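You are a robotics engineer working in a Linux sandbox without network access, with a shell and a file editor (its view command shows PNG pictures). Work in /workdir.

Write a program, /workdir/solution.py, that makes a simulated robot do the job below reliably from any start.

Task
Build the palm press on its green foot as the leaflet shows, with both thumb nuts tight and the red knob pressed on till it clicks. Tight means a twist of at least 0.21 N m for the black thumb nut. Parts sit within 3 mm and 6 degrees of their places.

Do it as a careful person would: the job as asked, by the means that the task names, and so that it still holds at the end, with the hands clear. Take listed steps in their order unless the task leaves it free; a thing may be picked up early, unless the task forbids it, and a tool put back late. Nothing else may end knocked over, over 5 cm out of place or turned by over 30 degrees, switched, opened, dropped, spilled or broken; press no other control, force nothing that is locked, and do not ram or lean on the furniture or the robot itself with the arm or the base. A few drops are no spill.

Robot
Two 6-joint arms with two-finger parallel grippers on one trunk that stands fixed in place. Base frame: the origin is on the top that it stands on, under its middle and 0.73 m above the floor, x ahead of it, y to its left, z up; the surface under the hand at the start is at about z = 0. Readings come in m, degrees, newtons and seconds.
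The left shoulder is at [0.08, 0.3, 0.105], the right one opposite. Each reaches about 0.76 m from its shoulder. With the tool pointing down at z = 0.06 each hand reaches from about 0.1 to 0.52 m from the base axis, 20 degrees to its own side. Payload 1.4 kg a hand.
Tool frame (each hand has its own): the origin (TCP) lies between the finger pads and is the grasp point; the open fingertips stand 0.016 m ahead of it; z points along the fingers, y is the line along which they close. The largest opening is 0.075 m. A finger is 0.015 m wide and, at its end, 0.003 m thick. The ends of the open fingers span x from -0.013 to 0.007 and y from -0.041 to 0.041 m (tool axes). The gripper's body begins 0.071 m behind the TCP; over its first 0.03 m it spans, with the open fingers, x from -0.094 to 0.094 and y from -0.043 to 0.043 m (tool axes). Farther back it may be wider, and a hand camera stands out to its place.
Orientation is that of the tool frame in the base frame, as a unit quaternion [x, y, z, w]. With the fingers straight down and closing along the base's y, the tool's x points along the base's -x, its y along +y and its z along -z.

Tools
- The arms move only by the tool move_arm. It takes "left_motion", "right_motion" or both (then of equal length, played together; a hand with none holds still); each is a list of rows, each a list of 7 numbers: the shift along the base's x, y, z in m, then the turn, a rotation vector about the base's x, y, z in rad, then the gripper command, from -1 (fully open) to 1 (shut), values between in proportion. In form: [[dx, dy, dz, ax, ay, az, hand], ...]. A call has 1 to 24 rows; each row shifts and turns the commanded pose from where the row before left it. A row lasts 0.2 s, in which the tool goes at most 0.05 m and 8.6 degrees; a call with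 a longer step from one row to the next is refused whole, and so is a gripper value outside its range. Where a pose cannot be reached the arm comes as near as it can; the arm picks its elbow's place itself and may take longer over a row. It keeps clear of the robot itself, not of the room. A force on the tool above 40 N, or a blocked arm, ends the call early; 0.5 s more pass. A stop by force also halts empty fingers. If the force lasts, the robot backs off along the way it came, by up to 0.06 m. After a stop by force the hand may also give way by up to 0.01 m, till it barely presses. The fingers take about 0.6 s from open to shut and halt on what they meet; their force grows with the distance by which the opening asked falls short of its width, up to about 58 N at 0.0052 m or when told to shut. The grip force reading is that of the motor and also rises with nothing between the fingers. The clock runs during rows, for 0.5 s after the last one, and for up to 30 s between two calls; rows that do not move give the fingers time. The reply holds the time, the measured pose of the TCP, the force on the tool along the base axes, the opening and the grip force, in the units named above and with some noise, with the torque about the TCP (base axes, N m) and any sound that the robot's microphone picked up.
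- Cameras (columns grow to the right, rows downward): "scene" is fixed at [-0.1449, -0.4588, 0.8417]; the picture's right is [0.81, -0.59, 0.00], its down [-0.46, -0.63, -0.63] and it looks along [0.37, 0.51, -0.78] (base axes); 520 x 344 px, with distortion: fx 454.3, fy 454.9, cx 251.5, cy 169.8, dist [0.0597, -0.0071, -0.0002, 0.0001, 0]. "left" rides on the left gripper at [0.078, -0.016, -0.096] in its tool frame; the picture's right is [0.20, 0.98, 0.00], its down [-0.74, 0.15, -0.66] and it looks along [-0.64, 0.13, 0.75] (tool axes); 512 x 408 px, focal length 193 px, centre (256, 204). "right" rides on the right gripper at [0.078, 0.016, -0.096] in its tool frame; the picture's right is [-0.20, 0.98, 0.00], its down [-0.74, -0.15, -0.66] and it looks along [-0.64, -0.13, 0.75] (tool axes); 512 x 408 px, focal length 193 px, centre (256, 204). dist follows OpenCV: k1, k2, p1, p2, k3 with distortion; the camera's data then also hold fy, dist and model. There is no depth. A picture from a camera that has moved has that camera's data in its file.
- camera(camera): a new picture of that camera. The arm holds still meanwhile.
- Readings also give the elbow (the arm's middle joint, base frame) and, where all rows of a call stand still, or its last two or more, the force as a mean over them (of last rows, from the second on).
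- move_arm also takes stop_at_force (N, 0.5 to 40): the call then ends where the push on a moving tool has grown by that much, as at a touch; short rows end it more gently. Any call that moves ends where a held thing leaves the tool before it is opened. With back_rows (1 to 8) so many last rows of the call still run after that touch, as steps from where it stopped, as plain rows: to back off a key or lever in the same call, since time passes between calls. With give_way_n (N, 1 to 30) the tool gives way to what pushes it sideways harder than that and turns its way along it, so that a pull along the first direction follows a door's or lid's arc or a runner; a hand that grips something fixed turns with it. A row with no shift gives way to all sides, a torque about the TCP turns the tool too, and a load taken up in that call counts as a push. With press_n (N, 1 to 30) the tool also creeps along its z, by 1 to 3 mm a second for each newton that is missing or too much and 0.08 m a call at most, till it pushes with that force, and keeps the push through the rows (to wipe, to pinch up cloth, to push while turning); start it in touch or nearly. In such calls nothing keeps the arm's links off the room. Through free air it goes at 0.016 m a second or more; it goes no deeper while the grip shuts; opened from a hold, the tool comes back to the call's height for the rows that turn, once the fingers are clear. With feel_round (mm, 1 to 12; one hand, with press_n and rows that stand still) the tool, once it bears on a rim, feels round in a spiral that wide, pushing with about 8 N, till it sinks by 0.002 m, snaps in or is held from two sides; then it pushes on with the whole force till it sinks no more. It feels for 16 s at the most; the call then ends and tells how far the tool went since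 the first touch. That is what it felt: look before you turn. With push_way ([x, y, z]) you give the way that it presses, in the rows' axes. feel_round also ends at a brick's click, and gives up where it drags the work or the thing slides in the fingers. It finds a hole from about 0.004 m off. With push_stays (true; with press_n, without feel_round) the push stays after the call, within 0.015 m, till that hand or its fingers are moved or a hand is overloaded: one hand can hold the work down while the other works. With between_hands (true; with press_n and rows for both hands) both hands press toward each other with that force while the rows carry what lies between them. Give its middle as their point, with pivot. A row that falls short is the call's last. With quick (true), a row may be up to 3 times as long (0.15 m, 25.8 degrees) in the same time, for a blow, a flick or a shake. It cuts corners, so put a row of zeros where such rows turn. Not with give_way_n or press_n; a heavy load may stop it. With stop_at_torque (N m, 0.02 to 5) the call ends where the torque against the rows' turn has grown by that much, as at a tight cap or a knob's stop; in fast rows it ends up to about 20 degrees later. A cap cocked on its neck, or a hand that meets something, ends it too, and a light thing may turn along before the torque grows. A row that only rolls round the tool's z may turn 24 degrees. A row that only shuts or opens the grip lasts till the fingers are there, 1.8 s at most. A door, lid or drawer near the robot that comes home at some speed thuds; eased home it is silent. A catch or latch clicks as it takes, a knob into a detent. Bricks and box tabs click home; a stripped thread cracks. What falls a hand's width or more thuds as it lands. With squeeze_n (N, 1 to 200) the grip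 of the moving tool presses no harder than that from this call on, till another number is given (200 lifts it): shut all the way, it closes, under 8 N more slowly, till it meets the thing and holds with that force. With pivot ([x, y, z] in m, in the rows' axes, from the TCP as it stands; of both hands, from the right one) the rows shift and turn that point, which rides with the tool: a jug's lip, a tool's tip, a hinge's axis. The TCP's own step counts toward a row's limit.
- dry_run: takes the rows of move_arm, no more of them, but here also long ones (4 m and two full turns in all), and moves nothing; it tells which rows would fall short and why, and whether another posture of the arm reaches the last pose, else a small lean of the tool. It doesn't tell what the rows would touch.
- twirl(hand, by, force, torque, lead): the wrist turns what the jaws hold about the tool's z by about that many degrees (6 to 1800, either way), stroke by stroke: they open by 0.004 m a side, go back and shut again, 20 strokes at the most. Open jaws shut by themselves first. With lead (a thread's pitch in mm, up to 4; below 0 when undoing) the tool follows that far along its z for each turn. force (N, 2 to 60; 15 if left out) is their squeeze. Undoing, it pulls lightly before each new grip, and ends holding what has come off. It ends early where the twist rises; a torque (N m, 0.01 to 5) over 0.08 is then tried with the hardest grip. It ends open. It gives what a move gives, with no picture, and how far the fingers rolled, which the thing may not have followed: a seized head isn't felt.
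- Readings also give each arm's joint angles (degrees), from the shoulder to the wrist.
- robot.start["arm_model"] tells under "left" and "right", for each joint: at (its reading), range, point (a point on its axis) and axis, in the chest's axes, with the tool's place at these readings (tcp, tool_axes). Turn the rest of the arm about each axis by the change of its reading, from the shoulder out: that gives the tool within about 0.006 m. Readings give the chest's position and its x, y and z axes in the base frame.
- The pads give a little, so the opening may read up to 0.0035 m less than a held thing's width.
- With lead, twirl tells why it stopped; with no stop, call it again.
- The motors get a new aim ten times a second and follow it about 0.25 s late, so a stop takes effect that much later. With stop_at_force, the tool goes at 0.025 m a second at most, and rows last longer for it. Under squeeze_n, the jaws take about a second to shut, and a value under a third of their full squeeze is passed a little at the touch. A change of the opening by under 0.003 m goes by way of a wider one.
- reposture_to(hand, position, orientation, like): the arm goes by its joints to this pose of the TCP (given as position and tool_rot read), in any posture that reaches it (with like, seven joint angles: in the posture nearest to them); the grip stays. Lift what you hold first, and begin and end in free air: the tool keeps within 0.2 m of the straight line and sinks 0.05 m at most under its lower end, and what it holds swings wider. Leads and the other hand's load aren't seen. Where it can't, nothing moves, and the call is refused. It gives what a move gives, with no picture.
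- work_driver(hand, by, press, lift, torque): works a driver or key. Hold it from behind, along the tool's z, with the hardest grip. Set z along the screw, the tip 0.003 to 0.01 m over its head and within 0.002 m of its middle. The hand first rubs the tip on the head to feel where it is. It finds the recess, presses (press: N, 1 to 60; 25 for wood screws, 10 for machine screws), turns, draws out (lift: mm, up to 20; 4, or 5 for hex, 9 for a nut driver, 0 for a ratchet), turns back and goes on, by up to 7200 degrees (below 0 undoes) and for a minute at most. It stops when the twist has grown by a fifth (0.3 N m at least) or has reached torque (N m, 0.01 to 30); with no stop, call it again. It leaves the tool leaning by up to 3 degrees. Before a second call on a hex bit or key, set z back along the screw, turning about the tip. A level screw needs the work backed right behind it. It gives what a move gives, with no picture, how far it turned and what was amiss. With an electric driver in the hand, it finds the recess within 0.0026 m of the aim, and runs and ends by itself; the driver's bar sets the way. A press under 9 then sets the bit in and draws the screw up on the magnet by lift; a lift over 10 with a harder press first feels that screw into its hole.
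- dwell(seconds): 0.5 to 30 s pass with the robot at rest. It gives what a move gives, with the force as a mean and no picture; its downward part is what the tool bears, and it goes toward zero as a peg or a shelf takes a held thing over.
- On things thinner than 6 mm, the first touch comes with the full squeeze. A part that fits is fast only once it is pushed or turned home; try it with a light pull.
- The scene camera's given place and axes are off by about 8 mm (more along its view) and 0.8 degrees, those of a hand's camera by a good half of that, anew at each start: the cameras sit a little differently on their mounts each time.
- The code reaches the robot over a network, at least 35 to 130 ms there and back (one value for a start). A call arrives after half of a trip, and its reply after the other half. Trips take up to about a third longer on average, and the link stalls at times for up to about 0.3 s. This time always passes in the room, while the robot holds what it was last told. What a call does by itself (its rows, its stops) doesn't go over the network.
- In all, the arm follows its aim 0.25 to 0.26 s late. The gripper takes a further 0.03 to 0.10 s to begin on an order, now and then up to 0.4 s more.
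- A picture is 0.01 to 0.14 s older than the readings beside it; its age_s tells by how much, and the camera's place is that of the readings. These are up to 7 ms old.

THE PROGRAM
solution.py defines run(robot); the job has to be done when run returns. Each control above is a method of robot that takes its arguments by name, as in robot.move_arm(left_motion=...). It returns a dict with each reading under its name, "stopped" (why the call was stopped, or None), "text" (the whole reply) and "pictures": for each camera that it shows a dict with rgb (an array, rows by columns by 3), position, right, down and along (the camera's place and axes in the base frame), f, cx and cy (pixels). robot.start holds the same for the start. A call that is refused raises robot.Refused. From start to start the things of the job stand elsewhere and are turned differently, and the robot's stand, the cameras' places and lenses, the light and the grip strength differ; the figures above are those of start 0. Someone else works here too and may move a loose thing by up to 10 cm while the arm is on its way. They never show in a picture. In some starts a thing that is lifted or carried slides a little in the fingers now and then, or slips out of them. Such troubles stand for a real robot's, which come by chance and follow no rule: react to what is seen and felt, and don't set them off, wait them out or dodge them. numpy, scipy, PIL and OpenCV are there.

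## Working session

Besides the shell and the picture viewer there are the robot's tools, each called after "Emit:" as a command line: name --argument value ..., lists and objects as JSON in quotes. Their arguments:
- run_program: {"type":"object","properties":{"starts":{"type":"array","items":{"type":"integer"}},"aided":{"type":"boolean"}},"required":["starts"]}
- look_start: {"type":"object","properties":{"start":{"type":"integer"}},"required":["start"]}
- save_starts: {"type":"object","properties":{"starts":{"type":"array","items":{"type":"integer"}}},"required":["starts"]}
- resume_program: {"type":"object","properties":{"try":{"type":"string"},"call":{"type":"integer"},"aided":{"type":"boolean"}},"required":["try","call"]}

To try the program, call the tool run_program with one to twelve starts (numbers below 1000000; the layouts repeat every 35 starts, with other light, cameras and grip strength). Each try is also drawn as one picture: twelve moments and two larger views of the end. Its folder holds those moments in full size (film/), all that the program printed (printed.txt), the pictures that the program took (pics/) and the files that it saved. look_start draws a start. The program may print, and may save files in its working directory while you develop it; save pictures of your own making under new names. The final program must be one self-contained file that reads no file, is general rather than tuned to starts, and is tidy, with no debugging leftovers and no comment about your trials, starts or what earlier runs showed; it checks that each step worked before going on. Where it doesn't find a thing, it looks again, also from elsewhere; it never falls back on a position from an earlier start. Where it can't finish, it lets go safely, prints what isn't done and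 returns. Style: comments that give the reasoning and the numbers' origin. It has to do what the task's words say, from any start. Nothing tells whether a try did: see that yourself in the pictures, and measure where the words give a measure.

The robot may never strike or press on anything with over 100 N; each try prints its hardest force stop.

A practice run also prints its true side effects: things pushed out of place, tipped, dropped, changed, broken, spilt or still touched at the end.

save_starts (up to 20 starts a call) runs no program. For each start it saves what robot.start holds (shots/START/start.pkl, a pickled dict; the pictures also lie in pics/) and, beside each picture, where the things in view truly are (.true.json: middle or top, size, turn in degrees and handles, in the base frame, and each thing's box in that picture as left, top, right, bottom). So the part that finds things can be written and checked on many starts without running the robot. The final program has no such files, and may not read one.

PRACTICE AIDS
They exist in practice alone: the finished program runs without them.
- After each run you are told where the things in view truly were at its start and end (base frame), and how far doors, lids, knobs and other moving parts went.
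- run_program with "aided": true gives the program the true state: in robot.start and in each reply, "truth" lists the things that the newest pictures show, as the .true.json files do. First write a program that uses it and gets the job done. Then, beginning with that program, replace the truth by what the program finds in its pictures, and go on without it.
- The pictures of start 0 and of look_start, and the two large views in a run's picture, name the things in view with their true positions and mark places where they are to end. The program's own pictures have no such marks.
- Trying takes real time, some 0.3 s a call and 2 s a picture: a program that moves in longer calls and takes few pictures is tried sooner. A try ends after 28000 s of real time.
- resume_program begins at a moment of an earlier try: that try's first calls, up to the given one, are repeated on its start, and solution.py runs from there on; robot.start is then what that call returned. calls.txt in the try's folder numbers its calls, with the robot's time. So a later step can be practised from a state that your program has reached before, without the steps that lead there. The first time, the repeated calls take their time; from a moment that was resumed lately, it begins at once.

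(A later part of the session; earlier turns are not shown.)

Emit:
run_program --starts '[0,1,2,3,4,5,6,7,8,9,10,11]' --aided true

```text
start 0: the program ran to its end; ended at 945 s after 608 calls; force stops 0; side effects: none; picture: runs/014_start0/film.png
truly, at the start (base frame, m): brass nest die middle [0.156, 0.156, 0.01], turned -42.0 degrees; spacer sleeve middle [0.441, -0.005, 0.038], turned -143.0 degrees; spacer sleeve middle [0.249, 0.192, 0.038], turned -174.0 degrees; green press bridge middle [0.394, -0.103, 0.012], turned 0.0 degrees; return spring middle [0.222, -0.008, 0.008], turned 86.0 degrees; steel ram middle [0.297, -0.194, 0.051], turned -107.0 degrees; black thumb nut middle [0.371, 0.051, 0.008], turned -83.0 degrees; black thumb nut middle [0.175, -0.104, 0.008], turned 48.0 degrees; red palm knob middle [0.247, -0.309, 0.016], turned 94.0 degrees; big plunger middle [0.387, 0.283, 0.016], turned -60.0 degrees; short steel spring coils middle [0.387, 0.327, 0.016], slid to 0.0 (shut 0.0, open 0.007); big plunger middle [0.349, 0.283, 0.016], turned -130.0 degrees; ram holder middle [0.38, -0.255, 0.019], turned -90.0 degrees; short steel spring middle [0.387, 0.327, 0.009], turned 90.0 degrees; short steel spring coils middle [0.349, 0.327, 0.016], slid to 0.0 (shut 0.0, open 0.007); short steel spring middle [0.349, 0.327, 0.009], turned 90.0 degrees
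truly, at the end (base frame, m): brass nest die middle [0.281, -0.04, 0.02], turned 9.0 degrees; spacer sleeve middle [0.28, 0.01, 0.055], turned 156.0 degrees; green press bridge middle [0.28, -0.041, 0.105], turned 90.0 degrees; return spring middle [0.279, -0.041, 0.116], turned 99.0 degrees; steel ram middle [0.28, -0.04, 0.106], turned -84.0 degrees; black thumb nut middle [0.28, 0.01, 0.116], turned -134.0 degrees; black thumb nut middle [0.28, -0.09, 0.116], turned -8.0 degrees; red palm knob middle [0.28, -0.04, 0.162], turned 115.0 degrees; big plunger middle [0.311, 0.283, 0.016], turned 160.0 degrees; big plunger middle [0.349, 0.283, 0.016], turned -130.0 degrees; big plunger middle [0.273, 0.283, 0.016], turned 90.0 degrees; big plunger middle [0.387, 0.283, 0.016], turned -60.0 degrees; spring and plunger holder middle [0.33, 0.305, 0.006], turned -90.0 degrees; ram holder middle [0.38, -0.255, 0.019], turned -90.0 degrees; set of cord locks leaflet middle [0.544, 0.5, 0.133], turned -90.0 degrees; return spring coils middle [0.279, -0.041, 0.13], slid to 0.0012 (shut 0.0, open 0.014)
truly, parts that move: short steel spring coils slides from 0 (shut) to 7 (open) mm: 0 at the start, 0 to 0 on the way, 0 at the end; return spring coils slides from 0 (shut) to 14 (open) mm: 0 at the start, 0 to 14 on the way, 1.2 at the end

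start 1: the program ran to its end; ended at 334 s after 197 calls; force stops 2, the hardest at 49 N; side effects: none; picture: runs/014_start1/film.png
truly, at the start (base frame, m): brass nest die middle [0.366, 0.085, 0.01], turned 47.0 degrees; spacer sleeve middle [0.144, 0.042, 0.038], turned -66.0 degrees; spacer sleeve middle [0.124, 0.106, 0.038], turned -23.0 degrees; green press bridge middle [0.184, -0.149, 0.012], turned -107.0 degrees; return spring middle [0.263, 0.004, 0.008], turned 74.0 degrees; steel ram middle [0.316, -0.026, 0.051], turned -81.0 degrees; black thumb nut middle [0.378, 0.241, 0.008], turned 60.0 degrees; black thumb nut middle [0.332, 0.145, 0.008], turned -8.0 degrees; red palm knob middle [0.208, -0.005, 0.016], turned -171.0 degrees; big plunger middle [0.337, 0.433, 0.016], turned -60.0 degrees; big plunger middle [0.299, 0.433, 0.016], turned -130.0 degrees; short steel spring coils middle [0.337, 0.477, 0.016], slid to 0.0 (shut 0.0, open 0.007); short steel spring middle [0.337, 0.477, 0.009], turned 90.0 degrees; spring and plunger holder middle [0.28, 0.455, 0.006], turned -90.0 degrees; ram holder middle [0.33, -0.105, 0.019], turned -90.0 degrees; short steel spring middle [0.299, 0.477, 0.009], turned 90.0 degrees
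truly, at the end (base frame, m): brass nest die middle [0.252, 0.132, 0.031], turned 167.0 degrees; spacer sleeve middle [0.144, 0.042, 0.038], turned -66.0 degrees; spacer sleeve middle [0.124, 0.106, 0.038], turned -23.0 degrees; green press bridge middle [0.184, -0.149, 0.012], turned -107.0 degrees; return spring middle [0.263, 0.004, 0.008], turned 74.0 degrees; steel ram middle [0.316, -0.026, 0.051], turned -84.0 degrees; black thumb nut middle [0.378, 0.241, 0.008], turned 60.0 degrees; black thumb nut middle [0.332, 0.145, 0.008], turned -8.0 degrees; red palm knob middle [0.208, -0.005, 0.016], turned -171.0 degrees; big plunger middle [0.261, 0.433, 0.016], turned 160.0 degrees; big plunger middle [0.223, 0.433, 0.016], turned 90.0 degrees; big plunger middle [0.299, 0.433, 0.016], turned -130.0 degrees; big plunger middle [0.337, 0.433, 0.016], turned -60.0 degrees; spring and plunger holder middle [0.28, 0.455, 0.006], turned -90.0 degrees; return spring coils middle [0.263, 0.004, 0.023], slid to 0.0 (shut 0.0, open 0.014); palm press leaflet middle [0.551, 0.079, 0.133], turned -96.0 degrees
truly, parts that move: short steel spring coils slides from 0 (shut) to 7 (open) mm: 0 at the start, 0 to 0 on the way, 0 at the end; return spring coils slides from 0 (shut) to 14 (open) mm: 0 at the start, 0 to 0 on the way, 0 at the end
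the left arm stopped: stopped in row 1 (left hand): the force on the tool passed its limit at 40 N (the readings are from after the stop); the commanded pose is now the measured one
 0)
    ~~~~~^^^^^^^^^^^^^^^^^^^^^^^^^^^^^^^^^^^
  File "solution.py", line 1093, in drive
    arm.send(arm.rows_through(aims), **options)
    ~~~~~~~~^^^^^^^^^^^^^^^^^^^^^^^^^^^^^^^^^^^
  File "solution.py", line 442, in send
    raise Failed(f"the {self.name} arm stopped: {self.reply['stopped']}")
sol_dev.Failed: the left arm stopped: stopped in row 24 (left hand): the force on the tool passed its limit at 49 N (the readings are from after the stop); the commanded pose is now the measured one

start 2: the program ran to its end; ended at 405 s after 237 calls; force stops 2, the hardest at 59 N; side effects: none; picture: runs/014_start2/film.png
truly, at the start (base frame, m): brass nest die middle [0.446, 0.204, 0.01], turned 62.0 degrees; spacer sleeve middle [0.216, 0.094, 0.038], turned 55.0 degrees; spacer sleeve middle [0.394, 0.349, 0.038], turned -110.0 degrees; green press bridge middle [0.254, -0.248, 0.012], turned 114.0 degrees; return spring middle [0.378, 0.112, 0.008], turned 163.0 degrees; steel ram middle [0.451, 0.093, 0.051], turned -101.0 degrees; black thumb nut middle [0.354, -0.022, 0.008], turned -138.0 degrees; black thumb nut middle [0.231, 0.364, 0.008], turned -104.0 degrees; red palm knob middle [0.244, -0.033, 0.016], turned -18.0 degrees; big plunger middle [0.387, 0.433, 0.016], turned -60.0 degrees; big plunger middle [0.349, 0.433, 0.016], turned -130.0 degrees; big plunger middle [0.311, 0.433, 0.016], turned 160.0 degrees; return spring coils middle [0.378, 0.112, 0.023], slid to 0.0 (shut 0.0, open 0.014); spring and plunger holder middle [0.33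, 0.455, 0.006], turned -90.0 degrees; short steel spring coils middle [0.387, 0.477, 0.016], slid to 0.0 (shut 0.0, open 0.007); big plunger middle [0.273, 0.433, 0.016], turned 90.0 degrees
truly, at the end (base frame, m): brass nest die middle [0.28, 0.11, 0.02], turned -102.0 degrees; spacer sleeve middle [0.216, 0.094, 0.038], turned 55.0 degrees; spacer sleeve middle [0.394, 0.349, 0.038], turned -110.0 degrees; green press bridge middle [0.254, -0.248, 0.012], turned 114.0 degrees; return spring middle [0.378, 0.112, 0.008], turned 163.0 degrees; steel ram middle [0.451, 0.093, 0.051], turned -101.0 degrees; black thumb nut middle [0.354, -0.022, 0.008], turned -138.0 degrees; black thumb nut middle [0.231, 0.364, 0.008], turned -104.0 degrees; red palm knob middle [0.244, -0.033, 0.016], turned -18.0 degrees; return spring coils middle [0.378, 0.112, 0.023], slid to 0.0 (shut 0.0, open 0.014); ram holder middle [0.38, -0.105, 0.019], turned -90.0 degrees; palm press leaflet middle [0.587, 0.06, 0.133], turned -90.0 degrees; big plunger middle [0.273, 0.433, 0.016], turned 90.0 degrees; big plunger middle [0.349, 0.433, 0.016], turned -130.0 degrees; big plunger middle [0.311, 0.433, 0.016], turned 160.0 degrees; big plunger middle [0.387, 0.433, 0.016], turned -60.0 degrees
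truly, parts that move: return spring coils slides from 0 (shut) to 14 (open) mm: 0 at the start, 0 to 0 on the way, 0 at the end; short steel spring coils slides from 0 (shut) to 7 (open) mm: 0 at the start, 0 to 0 on the way, 0 at the end
the left arm stopped: stopped in row 3 (left hand): the force on the tool passed its limit at 40 N (the readings are from after the stop); the commanded pose is now the measured one
)
    ~~~~~^^^^^^^^^^^^^^^^^^^^^^^^^^^^^^^^^^^
  File "solution.py", line 1093, in drive
    arm.send(arm.rows_through(aims), **options)
    ~~~~~~~~^^^^^^^^^^^^^^^^^^^^^^^^^^^^^^^^^^^
  File "solution.py", line 442, in send
    raise Failed(f"the {self.name} arm stopped: {self.reply['stopped']}")
sol_dev.Failed: the right arm stopped: stopped in row 11 (right hand): the force on the tool passed its limit at 59 N (the readings are from after the stop); the commanded pose is now the measured one

start 3: the program ran to its end; ended at 842 s after 499 calls; force stops 0; side effects: pp nut1 is still touched; picture: runs/014_start3/film.png
truly, at the start (base frame, m): brass nest die middle [0.167, -0.069, 0.01], turned 137.0 degrees; spacer sleeve middle [0.386, -0.042, 0.038], turned 96.0 degrees; spacer sleeve middle [0.456, 0.336, 0.038], turned -4.0 degrees; green press bridge middle [0.248, -0.224, 0.012], turned 176.0 degrees; steel ram middle [0.368, 0.137, 0.051], turned 127.0 degrees; black thumb nut middle [0.253, -0.092, 0.008], turned 121.0 degrees; black thumb nut middle [0.315, -0.101, 0.008], turned 174.0 degrees; red palm knob middle [0.431, 0.042, 0.016], turned -89.0 degrees; big plunger middle [0.387, 0.383, 0.016], turned -60.0 degrees; big plunger middle [0.349, 0.383, 0.016], turned -130.0 degrees; big plunger middle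 [0.311, 0.383, 0.016], turned 160.0 degrees; short steel spring coils middle [0.387, 0.427, 0.016], slid to 0.0 (shut 0.0, open 0.007); spring and plunger holder middle [0.33, 0.405, 0.006], turned -90.0 degrees; short steel spring coils middle [0.349, 0.427, 0.016], slid to 0.0 (shut 0.0, open 0.007); ram holder middle [0.38, -0.155, 0.019], turned -90.0 degrees; short steel spring middle [0.349, 0.427, 0.009], turned 90.0 degrees
truly, at the end (base frame, m): brass nest die middle [0.28, 0.06, 0.02], turned -143.0 degrees; spacer sleeve middle [0.28, 0.111, 0.055], turned 117.0 degrees; spacer sleeve middle [0.28, 0.009, 0.056], turned -55.0 degrees; green press bridge middle [0.281, 0.06, 0.105], turned -90.0 degrees; return spring middle [0.307, -0.16, 0.008], turned -37.0 degrees; steel ram middle [0.368, 0.137, 0.051], turned 127.0 degrees; black thumb nut middle [0.28, 0.01, 0.116], turned 109.0 degrees; black thumb nut middle [0.28, 0.11, 0.116], turned 134.0 degrees; red palm knob middle [0.431, 0.042, 0.016], turned -89.0 degrees; palm press leaflet middle [0.574, 0.069, 0.133], turned -90.0 degrees; return spring coils middle [0.307, -0.16, 0.023], slid to 0.0 (shut 0.0, open 0.014); ram holder middle [0.38, -0.155, 0.019], turned -90.0 degrees; big plunger middle [0.311, 0.383, 0.016], turned 160.0 degrees; big plunger middle [0.273, 0.383, 0.016], turned 90.0 degrees; big plunger middle [0.349, 0.383, 0.016], turned -130.0 degrees; big plunger middle [0.387, 0.383, 0.016], turned -60.0 degrees
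truly, parts that move: short steel spring coils slides from 0 (shut) to 7 (open) mm: 0 at the start, 0 to 0 on the way, 0 at the end; return spring coils slides from 0 (shut) to 14 (open) mm: 0 at the start, 0 to 0 on the way, 0 at the end
ed < np.pi else 0), free=False)
    ~~~~~^^^^^^^^^^^^^^^^^^^^^^^^^^^^^^^^^^^^^^^^^^^^^^^^^^^^^^^^^^^^^^^^^
  File "solution.py", line 1093, in drive
    arm.send(arm.rows_through(aims), **options)
    ~~~~~~~~^^^^^^^^^^^^^^^^^^^^^^^^^^^^^^^^^^^
  File "solution.py", line 442, in send
    raise Failed(f"the {self.name} arm stopped: {self.reply['stopped']}")
sol_dev.Failed: the left arm stopped: stopped in row 6 (left hand): the held thing left the tool; the commanded pose is now the measured one

start 4: the program ran to its end; ended at 931 s after 610 calls; force stops 0; side effects: none; picture: runs/014_start4/film.png
truly, at the start (base frame, m): brass nest die middle [0.331, 0.111, 0.01], turned 80.0 degrees; spacer sleeve middle [0.137, 0.055, 0.038], turned -13.0 degrees; spacer sleeve middle [0.338, -0.038, 0.038], turned 123.0 degrees; green press bridge middle [0.167, -0.037, 0.012], turned 150.0 degrees; return spring middle [0.416, -0.016, 0.008], turned 169.0 degrees; steel ram middle [0.309, -0.211, 0.051], turned -11.0 degrees; black thumb nut middle [0.101, 0.13, 0.008], turned -95.0 degrees; black thumb nut middle [0.481, 0.263, 0.008], turned -14.0 degrees; red palm knob middle [0.252, -0.192, 0.016], turned 175.0 degrees; big plunger middle [0.387, 0.333, 0.016], turned -60.0 degrees; big plunger middle [0.349, 0.333, 0.016], turned -130.0 degrees; short steel spring coils middle [0.387, 0.377, 0.016], slid to 0.0 (shut 0.0, open 0.007); short steel spring middle [0.387, 0.377, 0.009], turned 90.0 degrees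; big plunger middle [0.311, 0.333, 0.016], turned 160.0 degrees; short steel spring coils middle [0.349, 0.377, 0.016], slid to 0.0 (shut 0.0, open 0.007); ram holder middle [0.38, -0.205, 0.019], turned -90.0 degrees
truly, at the end (base frame, m): brass nest die middle [0.279, 0.01, 0.02], turned 40.0 degrees; spacer sleeve middle [0.28, 0.06, 0.056], turned 6.0 degrees; spacer sleeve middle [0.28, -0.04, 0.056], turned 129.0 degrees; green press bridge middle [0.28, 0.01, 0.105], turned 90.0 degrees; return spring middle [0.28, 0.009, 0.116], turned 180.0 degrees; steel ram middle [0.28, 0.01, 0.106], turned 29.0 degrees; black thumb nut middle [0.28, -0.04, 0.116], turned -152.0 degrees; black thumb nut middle [0.28, 0.06, 0.116], turned -72.0 degrees; red palm knob middle [0.28, 0.01, 0.162], turned -166.0 degrees; big plunger middle [0.311, 0.333, 0.016], turned 160.0 degrees; big plunger middle [0.349, 0.333, 0.016], turned -130.0 degrees; big plunger middle [0.273, 0.333, 0.016], turned 90.0 degrees; big plunger middle [0.387, 0.333, 0.016], turned -60.0 degrees; spring and plunger holder middle [0.33, 0.355, 0.006], turned -90.0 degrees; ram holder middle [0.38, -0.205, 0.019], turned -90.0 degrees; set of cord locks leaflet middle [0.544, 0.55, 0.133], turned -90.0 degrees
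truly, parts that move: short steel spring coils slides from 0 (shut) to 7 (open) mm: 0 at the start, 0 to 0 on the way, 0 at the end; return spring coils slides from 0 (shut) to 14 (open) mm: 0 at the start, 0 to 14 on the way, 1.2 at the end

start 5: the program ran to its end; ended at 548 s after 327 calls; force stops 1, the hardest at 40 N; side effects: pp bridge is still touched; picture: runs/014_start5/film.png
truly, at the start (base frame, m): brass nest die middle [0.137, 0.132, 0.01], turned 138.0 degrees; spacer sleeve middle [0.333, 0.016, 0.038], turned 108.0 degrees; green press bridge middle [0.235, -0.317, 0.012], turned 109.0 degrees; return spring middle [0.264, -0.078, 0.008], turned -83.0 degrees; steel ram middle [0.088, -0.023, 0.051], turned 20.0 degrees; black thumb nut middle [0.166, 0.058, 0.008], turned -41.0 degrees; red palm knob middle [0.248, -0.15, 0.016], turned 45.0 degrees; big plunger middle [0.337, 0.383, 0.016], turned -60.0 degrees; big plunger middle [0.299, 0.383, 0.016], turned -130.0 degrees; short steel spring coils middle [0.337, 0.427, 0.016], slid to 0.0 (shut 0.0, open 0.007); short steel spring middle [0.337, 0.427, 0.009], turned 90.0 degrees; ram holder middle [0.33, -0.155, 0.019], turned -90.0 degrees; big plunger middle [0.261, 0.383, 0.016], turned 160.0 degrees; short steel spring coils middle [0.299, 0.427, 0.016], slid to 0.0 (shut 0.0, open 0.007); spring and plunger holder middle [0.28, 0.405, 0.006], turned -90.0 degrees; short steel spring middle [0.299, 0.427, 0.009], turned 90.0 degrees
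truly, at the end (base frame, m): brass nest die middle [0.23, 0.06, 0.02], turned -151.0 degrees; spacer sleeve middle [0.23, 0.01, 0.056], turned 128.0 degrees; spacer sleeve middle [0.229, 0.11, 0.056], turned 135.0 degrees; green press bridge middle [0.23, 0.06, 0.105], turned -90.0 degrees; return spring middle [0.264, -0.078, 0.008], turned -83.0 degrees; steel ram middle [0.088, -0.023, 0.051], turned 20.0 degrees; black thumb nut middle [0.166, 0.058, 0.008], turned -41.0 degrees; black thumb nut middle [0.23, 0.01, 0.122], turned 45.0 degrees; red palm knob middle [0.248, -0.15, 0.016], turned 45.0 degrees; return spring coils middle [0.264, -0.078, 0.023], slid to 0.0 (shut 0.0, open 0.014); ram holder middle [0.33, -0.155, 0.019], turned -90.0 degrees; palm press leaflet middle [0.539, -0.037, 0.133], turned -89.0 degrees; big plunger middle [0.223, 0.383, 0.016], turned 90.0 degrees; big plunger middle [0.261, 0.383, 0.016], turned 160.0 degrees; big plunger middle [0.299, 0.383, 0.016], turned -130.0 degrees; big plunger middle [0.337, 0.383, 0.016], turned -60.0 degrees
truly, parts that move: short steel spring coils slides from 0 (shut) to 7 (open) mm: 0 at the start, 0 to 0 on the way, 0 at the end; return spring coils slides from 0 (shut) to 14 (open) mm: 0 at the start, 0 to 0 on the way, 0 at the end
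the fingers missed the nut
the fingers missed the nut
))
    ~~~~~^^^^^^^^^^^^^^^^^^^^^^^^^^^^^^^^^^^^^
  File "solution.py", line 1093, in drive
    arm.send(arm.rows_through(aims), **options)
    ~~~~~~~~^^^^^^^^^^^^^^^^^^^^^^^^^^^^^^^^^^^
  File "solution.py", line 442, in send
    raise Failed(f"the {self.name} arm stopped: {self.reply['stopped']}")
sol_dev.Failed: the left arm stopped: stopped in row 5 (left hand): the force on the tool passed its limit at 40 N (the readings are from after the stop); the commanded pose is now the measured one

start 6: the program ran to its end; ended at 553 s after 350 calls; force stops 0; side effects: pp nut0 is still touched; picture: runs/014_start6/film.png
truly, at the start (base frame, m): brass nest die middle [0.424, 0.183, 0.01], turned -109.0 degrees; spacer sleeve middle [0.217, -0.031, 0.038], turned -140.0 degrees; spacer sleeve middle [0.427, 0.049, 0.038], turned -7.0 degrees; green press bridge middle [0.264, -0.184, 0.012], turned 165.0 degrees; return spring middle [0.167, 0.079, 0.008], turned 49.0 degrees; steel ram middle [0.349, 0.135, 0.051], turned -139.0 degrees; black thumb nut middle [0.23, 0.217, 0.008], turned -117.0 degrees; black thumb nut middle [0.355, 0.199, 0.008], turned 28.0 degrees; red palm knob middle [0.26, -0.28, 0.016], turned -120.0 degrees; big plunger middle [0.387, 0.333, 0.016], turned -60.0 degrees; big plunger middle [0.349, 0.333, 0.016], turned -130.0 degrees; short steel spring coils middle [0.387, 0.377, 0.016], slid to 0.0 (shut 0.0, open 0.007); short steel spring middle [0.387, 0.377, 0.009], turned 90.0 degrees; big plunger middle [0.311, 0.333, 0.016], turned 160.0 degrees; ram holder middle [0.38, -0.205, 0.019], turned -90.0 degrees; short steel spring coils middle [0.349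, 0.377, 0.016], slid to 0.0 (shut 0.0, open 0.007)
truly, at the end (base frame, m): brass nest die middle [0.28, 0.011, 0.02], turned -39.0 degrees; spacer sleeve middle [0.28, 0.06, 0.056], turned -142.0 degrees; spacer sleeve middle [0.28, -0.04, 0.055], turned 2.0 degrees; green press bridge middle [0.28, 0.01, 0.105], turned -90.0 degrees; return spring middle [0.167, 0.079, 0.008], turned 49.0 degrees; steel ram middle [0.349, 0.135, 0.051], turned -139.0 degrees; black thumb nut middle [0.28, -0.04, 0.116], turned 156.0 degrees; black thumb nut middle [0.355, 0.199, 0.008], turned 28.0 degrees; red palm knob middle [0.26, -0.28, 0.016], turned -120.0 degrees; return spring coils middle [0.167, 0.079, 0.023], slid to 0.0 (shut 0.0, open 0.014); ram holder middle [0.38, -0.205, 0.019], turned -90.0 degrees; palm press leaflet middle [0.565, -0.045, 0.133], turned -92.0 degrees; big plunger middle [0.311, 0.333, 0.016], turned 160.0 degrees; big plunger middle [0.273, 0.333, 0.016], turned 90.0 degrees; big plunger middle [0.349, 0.333, 0.016], turned -130.0 degrees; big plunger middle [0.387, 0.333, 0.016], turned -60.0 degrees
truly, parts that move: short steel spring coils slides from 0 (shut) to 7 (open) mm: 0 at the start, 0 to 0 on the way, 0 at the end; return spring coils slides from 0 (shut) to 14 (open) mm: 0 at the start, 0 to 0 on the way, 0 at the end
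 < np.pi else 0), free=False)
    ~~~~~^^^^^^^^^^^^^^^^^^^^^^^^^^^^^^^^^^^^^^^^^^^^^^^^^^^^^^^^^^^^^^^^^
  File "solution.py", line 1093, in drive
    arm.send(arm.rows_through(aims), **options)
    ~~~~~~~~^^^^^^^^^^^^^^^^^^^^^^^^^^^^^^^^^^^
  File "solution.py", line 442, in send
    raise Failed(f"the {self.name} arm stopped: {self.reply['stopped']}")
sol_dev.Failed: the right arm stopped: stopped in row 6 (right hand): the held thing left the tool; the commanded pose is now the measured one

start 7: the program ran to its end; ended at 1188 s after 689 calls; force stops 0; side effects: none; picture: runs/014_start7/film.png
truly, at the start (base frame, m): brass nest die middle [0.284, -0.155, 0.01], turned -115.0 degrees; spacer sleeve middle [0.301, 0.087, 0.038], turned -129.0 degrees; spacer sleeve middle [0.21, 0.139, 0.038], turned -89.0 degrees; green press bridge middle [0.372, -0.359, 0.012], turned 178.0 degrees; return spring middle [0.37, -0.07, 0.008], turned -101.0 degrees; steel ram middle [0.382, -0.124, 0.051], turned -131.0 degrees; black thumb nut middle [0.178, -0.025, 0.008], turned -109.0 degrees; black thumb nut middle [0.388, 0.17, 0.008], turned 143.0 degrees; red palm knob middle [0.136, -0.186, 0.016], turned 68.0 degrees; big plunger middle [0.387, 0.283, 0.016], turned -60.0 degrees; short steel spring coils middle [0.387, 0.327, 0.016], slid to 0.0 (shut 0.0, open 0.007); ram holder middle [0.38, -0.255, 0.019], turned -90.0 degrees; big plunger middle [0.349, 0.283, 0.016], turned -130.0 degrees; short steel spring middle [0.387, 0.327, 0.009], turned 90.0 degrees; short steel spring coils middle [0.349, 0.327, 0.016], slid to 0.0 (shut 0.0, open 0.007); short steel spring middle [0.349, 0.327, 0.009], turned 90.0 degrees
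truly, at the end (base frame, m): brass nest die middle [0.281, -0.04, 0.02], turned -58.0 degrees; spacer sleeve middle [0.28, -0.09, 0.055], turned -163.0 degrees; spacer sleeve middle [0.28, 0.011, 0.055], turned -102.0 degrees; green press bridge middle [0.28, -0.041, 0.105], turned -90.0 degrees; return spring middle [0.28, -0.041, 0.116], turned -127.0 degrees; steel ram middle [0.386, -0.053, 0.011], turned -88.0 degrees; black thumb nut middle [0.28, -0.09, 0.116], turned -172.0 degrees; black thumb nut middle [0.28, 0.01, 0.116], turned 81.0 degrees; red palm knob middle [0.136, -0.186, 0.016], turned 68.0 degrees; big plunger middle [0.311, 0.283, 0.016], turned 160.0 degrees; big plunger middle [0.349, 0.283, 0.016], turned -130.0 degrees; short steel spring coils middle [0.311, 0.327, 0.016], slid to 0.0 (shut 0.0, open 0.007); big plunger middle [0.273, 0.283, 0.016], turned 90.0 degrees; short steel spring coils middle [0.349, 0.327, 0.016], slid to 0.0 (shut 0.0, open 0.007); short steel spring coils middle [0.273, 0.327, 0.016], slid to 0.0 (shut 0.0, open 0.007); spring and plunger holder middle [0.33, 0.305, 0.006], turned -90.0 degrees
truly, parts that move: short steel spring coils slides from 0 (shut) to 7 (open) mm: 0 at the start, 0 to 0 on the way, 0 at the end; return spring coils slides from 0 (shut) to 14 (open) mm: 0 at the start, 0 to 0.1 on the way, 0 at the end
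the right arm stopped: stopped in row 8 (right hand): the held thing left the tool; the commanded pose is now the measured one
the right arm stopped: stopped in row 1 (right hand): the held thing left the tool; the commanded pose is now the measured one
Traceback (most recent call last):
  File "solution.py", line 1572, in run
    try: _run(_Rec(robot))
         ~~~~^^^^^^^^^^^^^
  File "solution.py", line 1500, in run
    job.fit(kind, x)
    ~~~~~~~^^^^^^^^^
  File "solution.py", line 1467, in fit
    self.search(self.lost_at)
    ~~~~~~~~~~~^^^^^^^^^^^^^^
  File "solution.py", line 1324, in search
    raise Failed("not found")
sol_dev.Failed: not found

start 8: the program ran to its end; ended at 563 s after 266 calls; force stops 1, the hardest at 40 N; side effects: none; picture: runs/014_start8/film.png
truly, at the start (base frame, m): brass nest die middle [0.373, 0.118, 0.01], turned 60.0 degrees; spacer sleeve middle [0.205, 0.373, 0.038], turned 146.0 degrees; spacer sleeve middle [0.268, 0.157, 0.038], turned 159.0 degrees; green press bridge middle [0.118, 0.091, 0.012], turned -113.0 degrees; return spring middle [0.274, -0.205, 0.008], turned -59.0 degrees; steel ram middle [0.394, -0.022, 0.051], turned -61.0 degrees; black thumb nut middle [0.401, 0.265, 0.008], turned -53.0 degrees; black thumb nut middle [0.275, 0.322, 0.008], turned -102.0 degrees; red palm knob middle [0.336, -0.179, 0.016], turned -42.0 degrees; big plunger middle [0.387, 0.383, 0.016], turned -60.0 degrees; big plunger middle [0.349, 0.383, 0.016], turned -130.0 degrees; big plunger middle [0.311, 0.383, 0.016], turned 160.0 degrees; short steel spring coils middle [0.387, 0.427, 0.016], slid to 0.0 (shut 0.0, open 0.007); spring and plunger holder middle [0.33, 0.405, 0.006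], turned -90.0 degrees; short steel spring middle [0.387, 0.427, 0.009], turned 90.0 degrees; short steel spring coils middle [0.349, 0.427, 0.016], slid to 0.0 (shut 0.0, open 0.007)
truly, at the end (base frame, m): brass nest die middle [0.279, 0.059, 0.025], turned -15.0 degrees; spacer sleeve middle [0.205, 0.373, 0.038], turned 146.0 degrees; spacer sleeve middle [0.268, 0.157, 0.038], turned 159.0 degrees; green press bridge middle [0.118, 0.091, 0.012], turned -113.0 degrees; return spring middle [0.274, -0.205, 0.008], turned -59.0 degrees; steel ram middle [0.394, -0.022, 0.051], turned -61.0 degrees; black thumb nut middle [0.401, 0.265, 0.008], turned -53.0 degrees; black thumb nut middle [0.275, 0.322, 0.008], turned -102.0 degrees; red palm knob middle [0.336, -0.179, 0.016], turned -42.0 degrees; return spring coils middle [0.274, -0.205, 0.023], slid to 0.0 (shut 0.0, open 0.014); ram holder middle [0.36, -0.045, 0.019], turned -122.0 degrees; big plunger middle [0.311, 0.383, 0.016], turned 160.0 degrees; big plunger middle [0.349, 0.383, 0.016], turned -130.0 degrees; big plunger middle [0.273, 0.383, 0.016], turned 90.0 degrees; big plunger middle [0.387, 0.383, 0.016], turned -60.0 degrees; short steel spring coils middle [0.311, 0.427, 0.016], slid to 0.0 (shut 0.0, open 0.007)
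truly, parts that move: short steel spring coils slides from 0 (shut) to 7 (open) mm: 0 at the start, 0 to 0 on the way, 0 at the end; return spring coils slides from 0 (shut) to 14 (open) mm: 0 at the start, 0 to 0 on the way, 0 at the end
the left arm stopped: stopped in row 1 (left hand): the force on the tool passed its limit at 40 N (the readings are from after the stop); the commanded pose is now the measured one
Traceback (most recent call last):
  File "solution.py", line 1572, in run
    try: _run(_Rec(robot))
         ~~~~^^^^^^^^^^^^^
  File "solution.py", line 1500, in run
    job.fit(kind, x)
    ~~~~~~~^^^^^^^^^
  File "solution.py", line 1467, in fit
    self.search(self.lost_at)
    ~~~~~~~~~~~^^^^^^^^^^^^^^
  File "solution.py", line 1324, in search
    raise Failed("not found")
sol_dev.Failed: not found

start 9: the program ran to its end; ended at 431 s after 280 calls; force stops 0; side effects: none; picture: runs/014_start9/film.png
truly, at the start (base frame, m): brass nest die middle [0.209, 0.186, 0.01], turned -65.0 degrees; spacer sleeve middle [0.304, 0.156, 0.038], turned 137.0 degrees; spacer sleeve middle [0.255, 0.271, 0.038], turned -145.0 degrees; green press bridge middle [0.069, 0.146, 0.012], turned -88.0 degrees; return spring middle [0.165, -0.119, 0.008], turned 40.0 degrees; steel ram middle [0.307, 0.11, 0.051], turned 0.0 degrees; black thumb nut middle [0.248, -0.096, 0.008], turned -116.0 degrees; black thumb nut middle [0.2, 0.283, 0.008], turned 47.0 degrees; red palm knob middle [0.127, 0.017, 0.016], turned 85.0 degrees; big plunger middle [0.337, 0.383, 0.016], turned -60.0 degrees; big plunger middle [0.299, 0.383, 0.016], turned -130.0 degrees; short steel spring coils middle [0.337, 0.427, 0.016], slid to 0.0 (shut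 0.0, open 0.007); short steel spring middle [0.337, 0.427, 0.009], turned 90.0 degrees; ram holder middle [0.33, -0.155, 0.019], turned -90.0 degrees; short steel spring coils middle [0.299, 0.427, 0.016], slid to 0.0 (shut 0.0, open 0.007); spring and plunger holder middle [0.28, 0.405, 0.006], turned -90.0 degrees
truly, at the end (base frame, m): brass nest die middle [0.23, 0.06, 0.02], turned -65.0 degrees; spacer sleeve middle [0.23, 0.009, 0.056], turned 105.0 degrees; spacer sleeve middle [0.23, 0.11, 0.056], turned 174.0 degrees; green press bridge middle [0.069, 0.146, 0.012], turned -88.0 degrees; steel ram middle [0.307, 0.11, 0.051], turned 0.0 degrees; black thumb nut middle [0.248, -0.096, 0.008], turned -116.0 degrees; black thumb nut middle [0.2, 0.283, 0.008], turned 47.0 degrees; red palm knob middle [0.127, 0.017, 0.016], turned 85.0 degrees; big plunger middle [0.223, 0.383, 0.016], turned 90.0 degrees; big plunger middle [0.261, 0.383, 0.016], turned 160.0 degrees; ram holder middle [0.33, -0.155, 0.019], turned -90.0 degrees; big plunger middle [0.299, 0.383, 0.016], turned -130.0 degrees; spring and plunger holder middle [0.28, 0.405, 0.006], turned -90.0 degrees; big plunger middle [0.337, 0.383, 0.016], turned -60.0 degrees; palm press leaflet middle [0.513, 0.085, 0.133], turned -92.0 degrees
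truly, parts that move: short steel spring coils slides from 0 (shut) to 7 (open) mm: 0 at the start, 0 to 0 on the way, 0 at the end; return spring coils slides from 0 (shut) to 14 (open) mm: 0 at the start, 0 to 0 on the way, 0 at the end
the fingers missed the bridge
the fingers missed the bridge
the fingers missed the bridge
^^^^^^^^^^^^^^^^^^^^^^^^^^^^^^^^^^^^^^^^^^^
        like=self.reply[self.name + "_joint angles"]))
        ^^^^^^^^^^^^^^^^^^^^^^^^^^^^^^^^^^^^^^^^^^^^^
  File "solution.py", line 1561, in f
    try: r = getattr(s._r, n)(**k)
             ~~~~~~~~~~~~~~~~^^^^^
           ~~~~~~~~~~~~^^
Refused: it found no way there; nothing moved

start 10: the program ran to its end; ended at 579 s after 350 calls; force stops 0; side effects: pp nut0 is still touched; picture: runs/014_start10/film.png
truly, at the start (base frame, m): brass nest die middle [0.273, -0.046, 0.01], turned -39.0 degrees; spacer sleeve middle [0.186, 0.145, 0.038], turned -132.0 degrees; spacer sleeve middle [0.241, 0.299, 0.038], turned 149.0 degrees; green press bridge middle [0.228, 0.223, 0.012], turned -10.0 degrees; steel ram middle [0.389, 0.066, 0.051], turned -84.0 degrees; black thumb nut middle [0.182, -0.02, 0.008], turned -144.0 degrees; black thumb nut middle [0.26, -0.139, 0.008], turned 48.0 degrees; red palm knob middle [0.344, -0.259, 0.016], turned -173.0 degrees; big plunger middle [0.387, 0.383, 0.016], turned -60.0 degrees; big plunger middle [0.349, 0.383, 0.016], turned -130.0 degrees; big plunger middle [0.311, 0.383, 0.016], turned 160.0 degrees; short steel spring coils middle [0.387, 0.427, 0.016], slid to 0.0 (shut 0.0, open 0.007); spring and plunger holder middle [0.33, 0.405, 0.006], turned -90.0 degrees; short steel spring coils middle [0.349, 0.427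, 0.016], slid to 0.0 (shut 0.0, open 0.007); ram holder middle [0.38, -0.155, 0.019], turned -90.0 degrees; short steel spring middle [0.349, 0.427, 0.009], turned 90.0 degrees
truly, at the end (base frame, m): brass nest die middle [0.28, 0.06, 0.02], turned 43.0 degrees; spacer sleeve middle [0.279, 0.01, 0.055], turned -153.0 degrees; spacer sleeve middle [0.28, 0.11, 0.056], turned 141.0 degrees; green press bridge middle [0.28, 0.06, 0.105], turned -90.0 degrees; return spring middle [0.157, -0.153, 0.008], turned -176.0 degrees; steel ram middle [0.389, 0.066, 0.051], turned -84.0 degrees; black thumb nut middle [0.28, 0.01, 0.116], turned -155.0 degrees; black thumb nut middle [0.26, -0.139, 0.008], turned 48.0 degrees; red palm knob middle [0.344, -0.259, 0.016], turned -173.0 degrees; ram holder middle [0.38, -0.155, 0.019], turned -90.0 degrees; return spring coils middle [0.157, -0.153, 0.023], slid to 0.0 (shut 0.0, open 0.014); palm press leaflet middle [0.575, -0.03, 0.133], turned -97.0 degrees; big plunger middle [0.349, 0.383, 0.016], turned -130.0 degrees; big plunger middle [0.387, 0.383, 0.016], turned -60.0 degrees; spring and plunger holder middle [0.33, 0.405, 0.006], turned -90.0 degrees
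truly, parts that move: short steel spring coils slides from 0 (shut) to 7 (open) mm: 0 at the start, 0 to 0 on the way, 0 at the end; return spring coils slides from 0 (shut) to 14 (open) mm: 0 at the start, 0 to 0 on the way, 0 at the end
ed < np.pi else 0), free=False)
    ~~~~~^^^^^^^^^^^^^^^^^^^^^^^^^^^^^^^^^^^^^^^^^^^^^^^^^^^^^^^^^^^^^^^^^
  File "solution.py", line 1093, in drive
    arm.send(arm.rows_through(aims), **options)
    ~~~~~~~~^^^^^^^^^^^^^^^^^^^^^^^^^^^^^^^^^^^
  File "solution.py", line 442, in send
    raise Failed(f"the {self.name} arm stopped: {self.reply['stopped']}")
sol_dev.Failed: the left arm stopped: stopped in row 6 (left hand): the held thing left the tool; the commanded pose is now the measured one

start 11: the program ran to its end; ended at 894 s after 566 calls; force stops 0; side effects: none; picture: runs/014_start11/film.png
truly, at the start (base frame, m): brass nest die middle [0.147, 0.18, 0.01], turned 144.0 degrees; spacer sleeve middle [0.291, 0.165, 0.038], turned -49.0 degrees; spacer sleeve middle [0.284, 0.273, 0.038], turned -147.0 degrees; green press bridge middle [0.235, -0.101, 0.012], turned 65.0 degrees; return spring middle [0.107, -0.035, 0.008], turned -79.0 degrees; steel ram middle [0.11, 0.048, 0.051], turned -74.0 degrees; black thumb nut middle [0.371, 0.217, 0.008], turned 142.0 degrees; black thumb nut middle [0.328, 0.111, 0.008], turned 133.0 degrees; red palm knob middle [0.108, -0.17, 0.016], turned 33.0 degrees; big plunger middle [0.337, 0.383, 0.016], turned -60.0 degrees; big plunger middle [0.299, 0.383, 0.016], turned -130.0 degrees; short steel spring coils middle [0.337, 0.427, 0.016], slid to 0.0 (shut 0.0, open 0.007); short steel spring middle [0.337, 0.427, 0.009], turned 90.0 degrees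; ram holder middle [0.33, -0.155, 0.019], turned -90.0 degrees; big plunger middle [0.261, 0.383, 0.016], turned 160.0 degrees; short steel spring coils middle [0.299, 0.427, 0.016], slid to 0.0 (shut 0.0, open 0.007)
truly, at the end (base frame, m): brass nest die middle [0.23, 0.06, 0.02], turned -115.0 degrees; spacer sleeve middle [0.23, 0.009, 0.056], turned -50.0 degrees; spacer sleeve middle [0.23, 0.111, 0.055], turned 164.0 degrees; green press bridge middle [0.23, 0.059, 0.105], turned 90.0 degrees; return spring middle [0.23, 0.059, 0.116], turned -96.0 degrees; steel ram middle [0.23, 0.059, 0.106], turned -95.0 degrees; black thumb nut middle [0.23, 0.01, 0.116], turned 65.0 degrees; black thumb nut middle [0.23, 0.11, 0.116], turned 105.0 degrees; red palm knob middle [0.107, -0.175, 0.016], turned 36.0 degrees; ram holder middle [0.33, -0.155, 0.019], turned -90.0 degrees; return spring coils middle [0.23, 0.059, 0.13], slid to 0.001 (shut 0.0, open 0.014)
truly, parts that move: short steel spring coils slides from 0 (shut) to 7 (open) mm: 0 at the start, 0 to 0 on the way, 0 at the end; return spring coils slides from 0 (shut) to 14 (open) mm: 0 at the start, 0 to 1 on the way, 1 at the end
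the fingers missed the knob
move_arm(**{self.name + "_motion": rows}, **options))
                      ~~~~~~~~~~~~~~~~~~~^^^^^^^^^^^^^^^^^^^^^^^^^^^^^^^^^^^^^^^^^^^^
  File "solution.py", line 1561, in f
    try: r = getattr(s._r, n)(**k)
             ~~~~~~~~~~~~~~~~^^^^^
           ~~~~~~~~~~~~^^
Refused: row 5 steps farther than a row can; nothing moved
```

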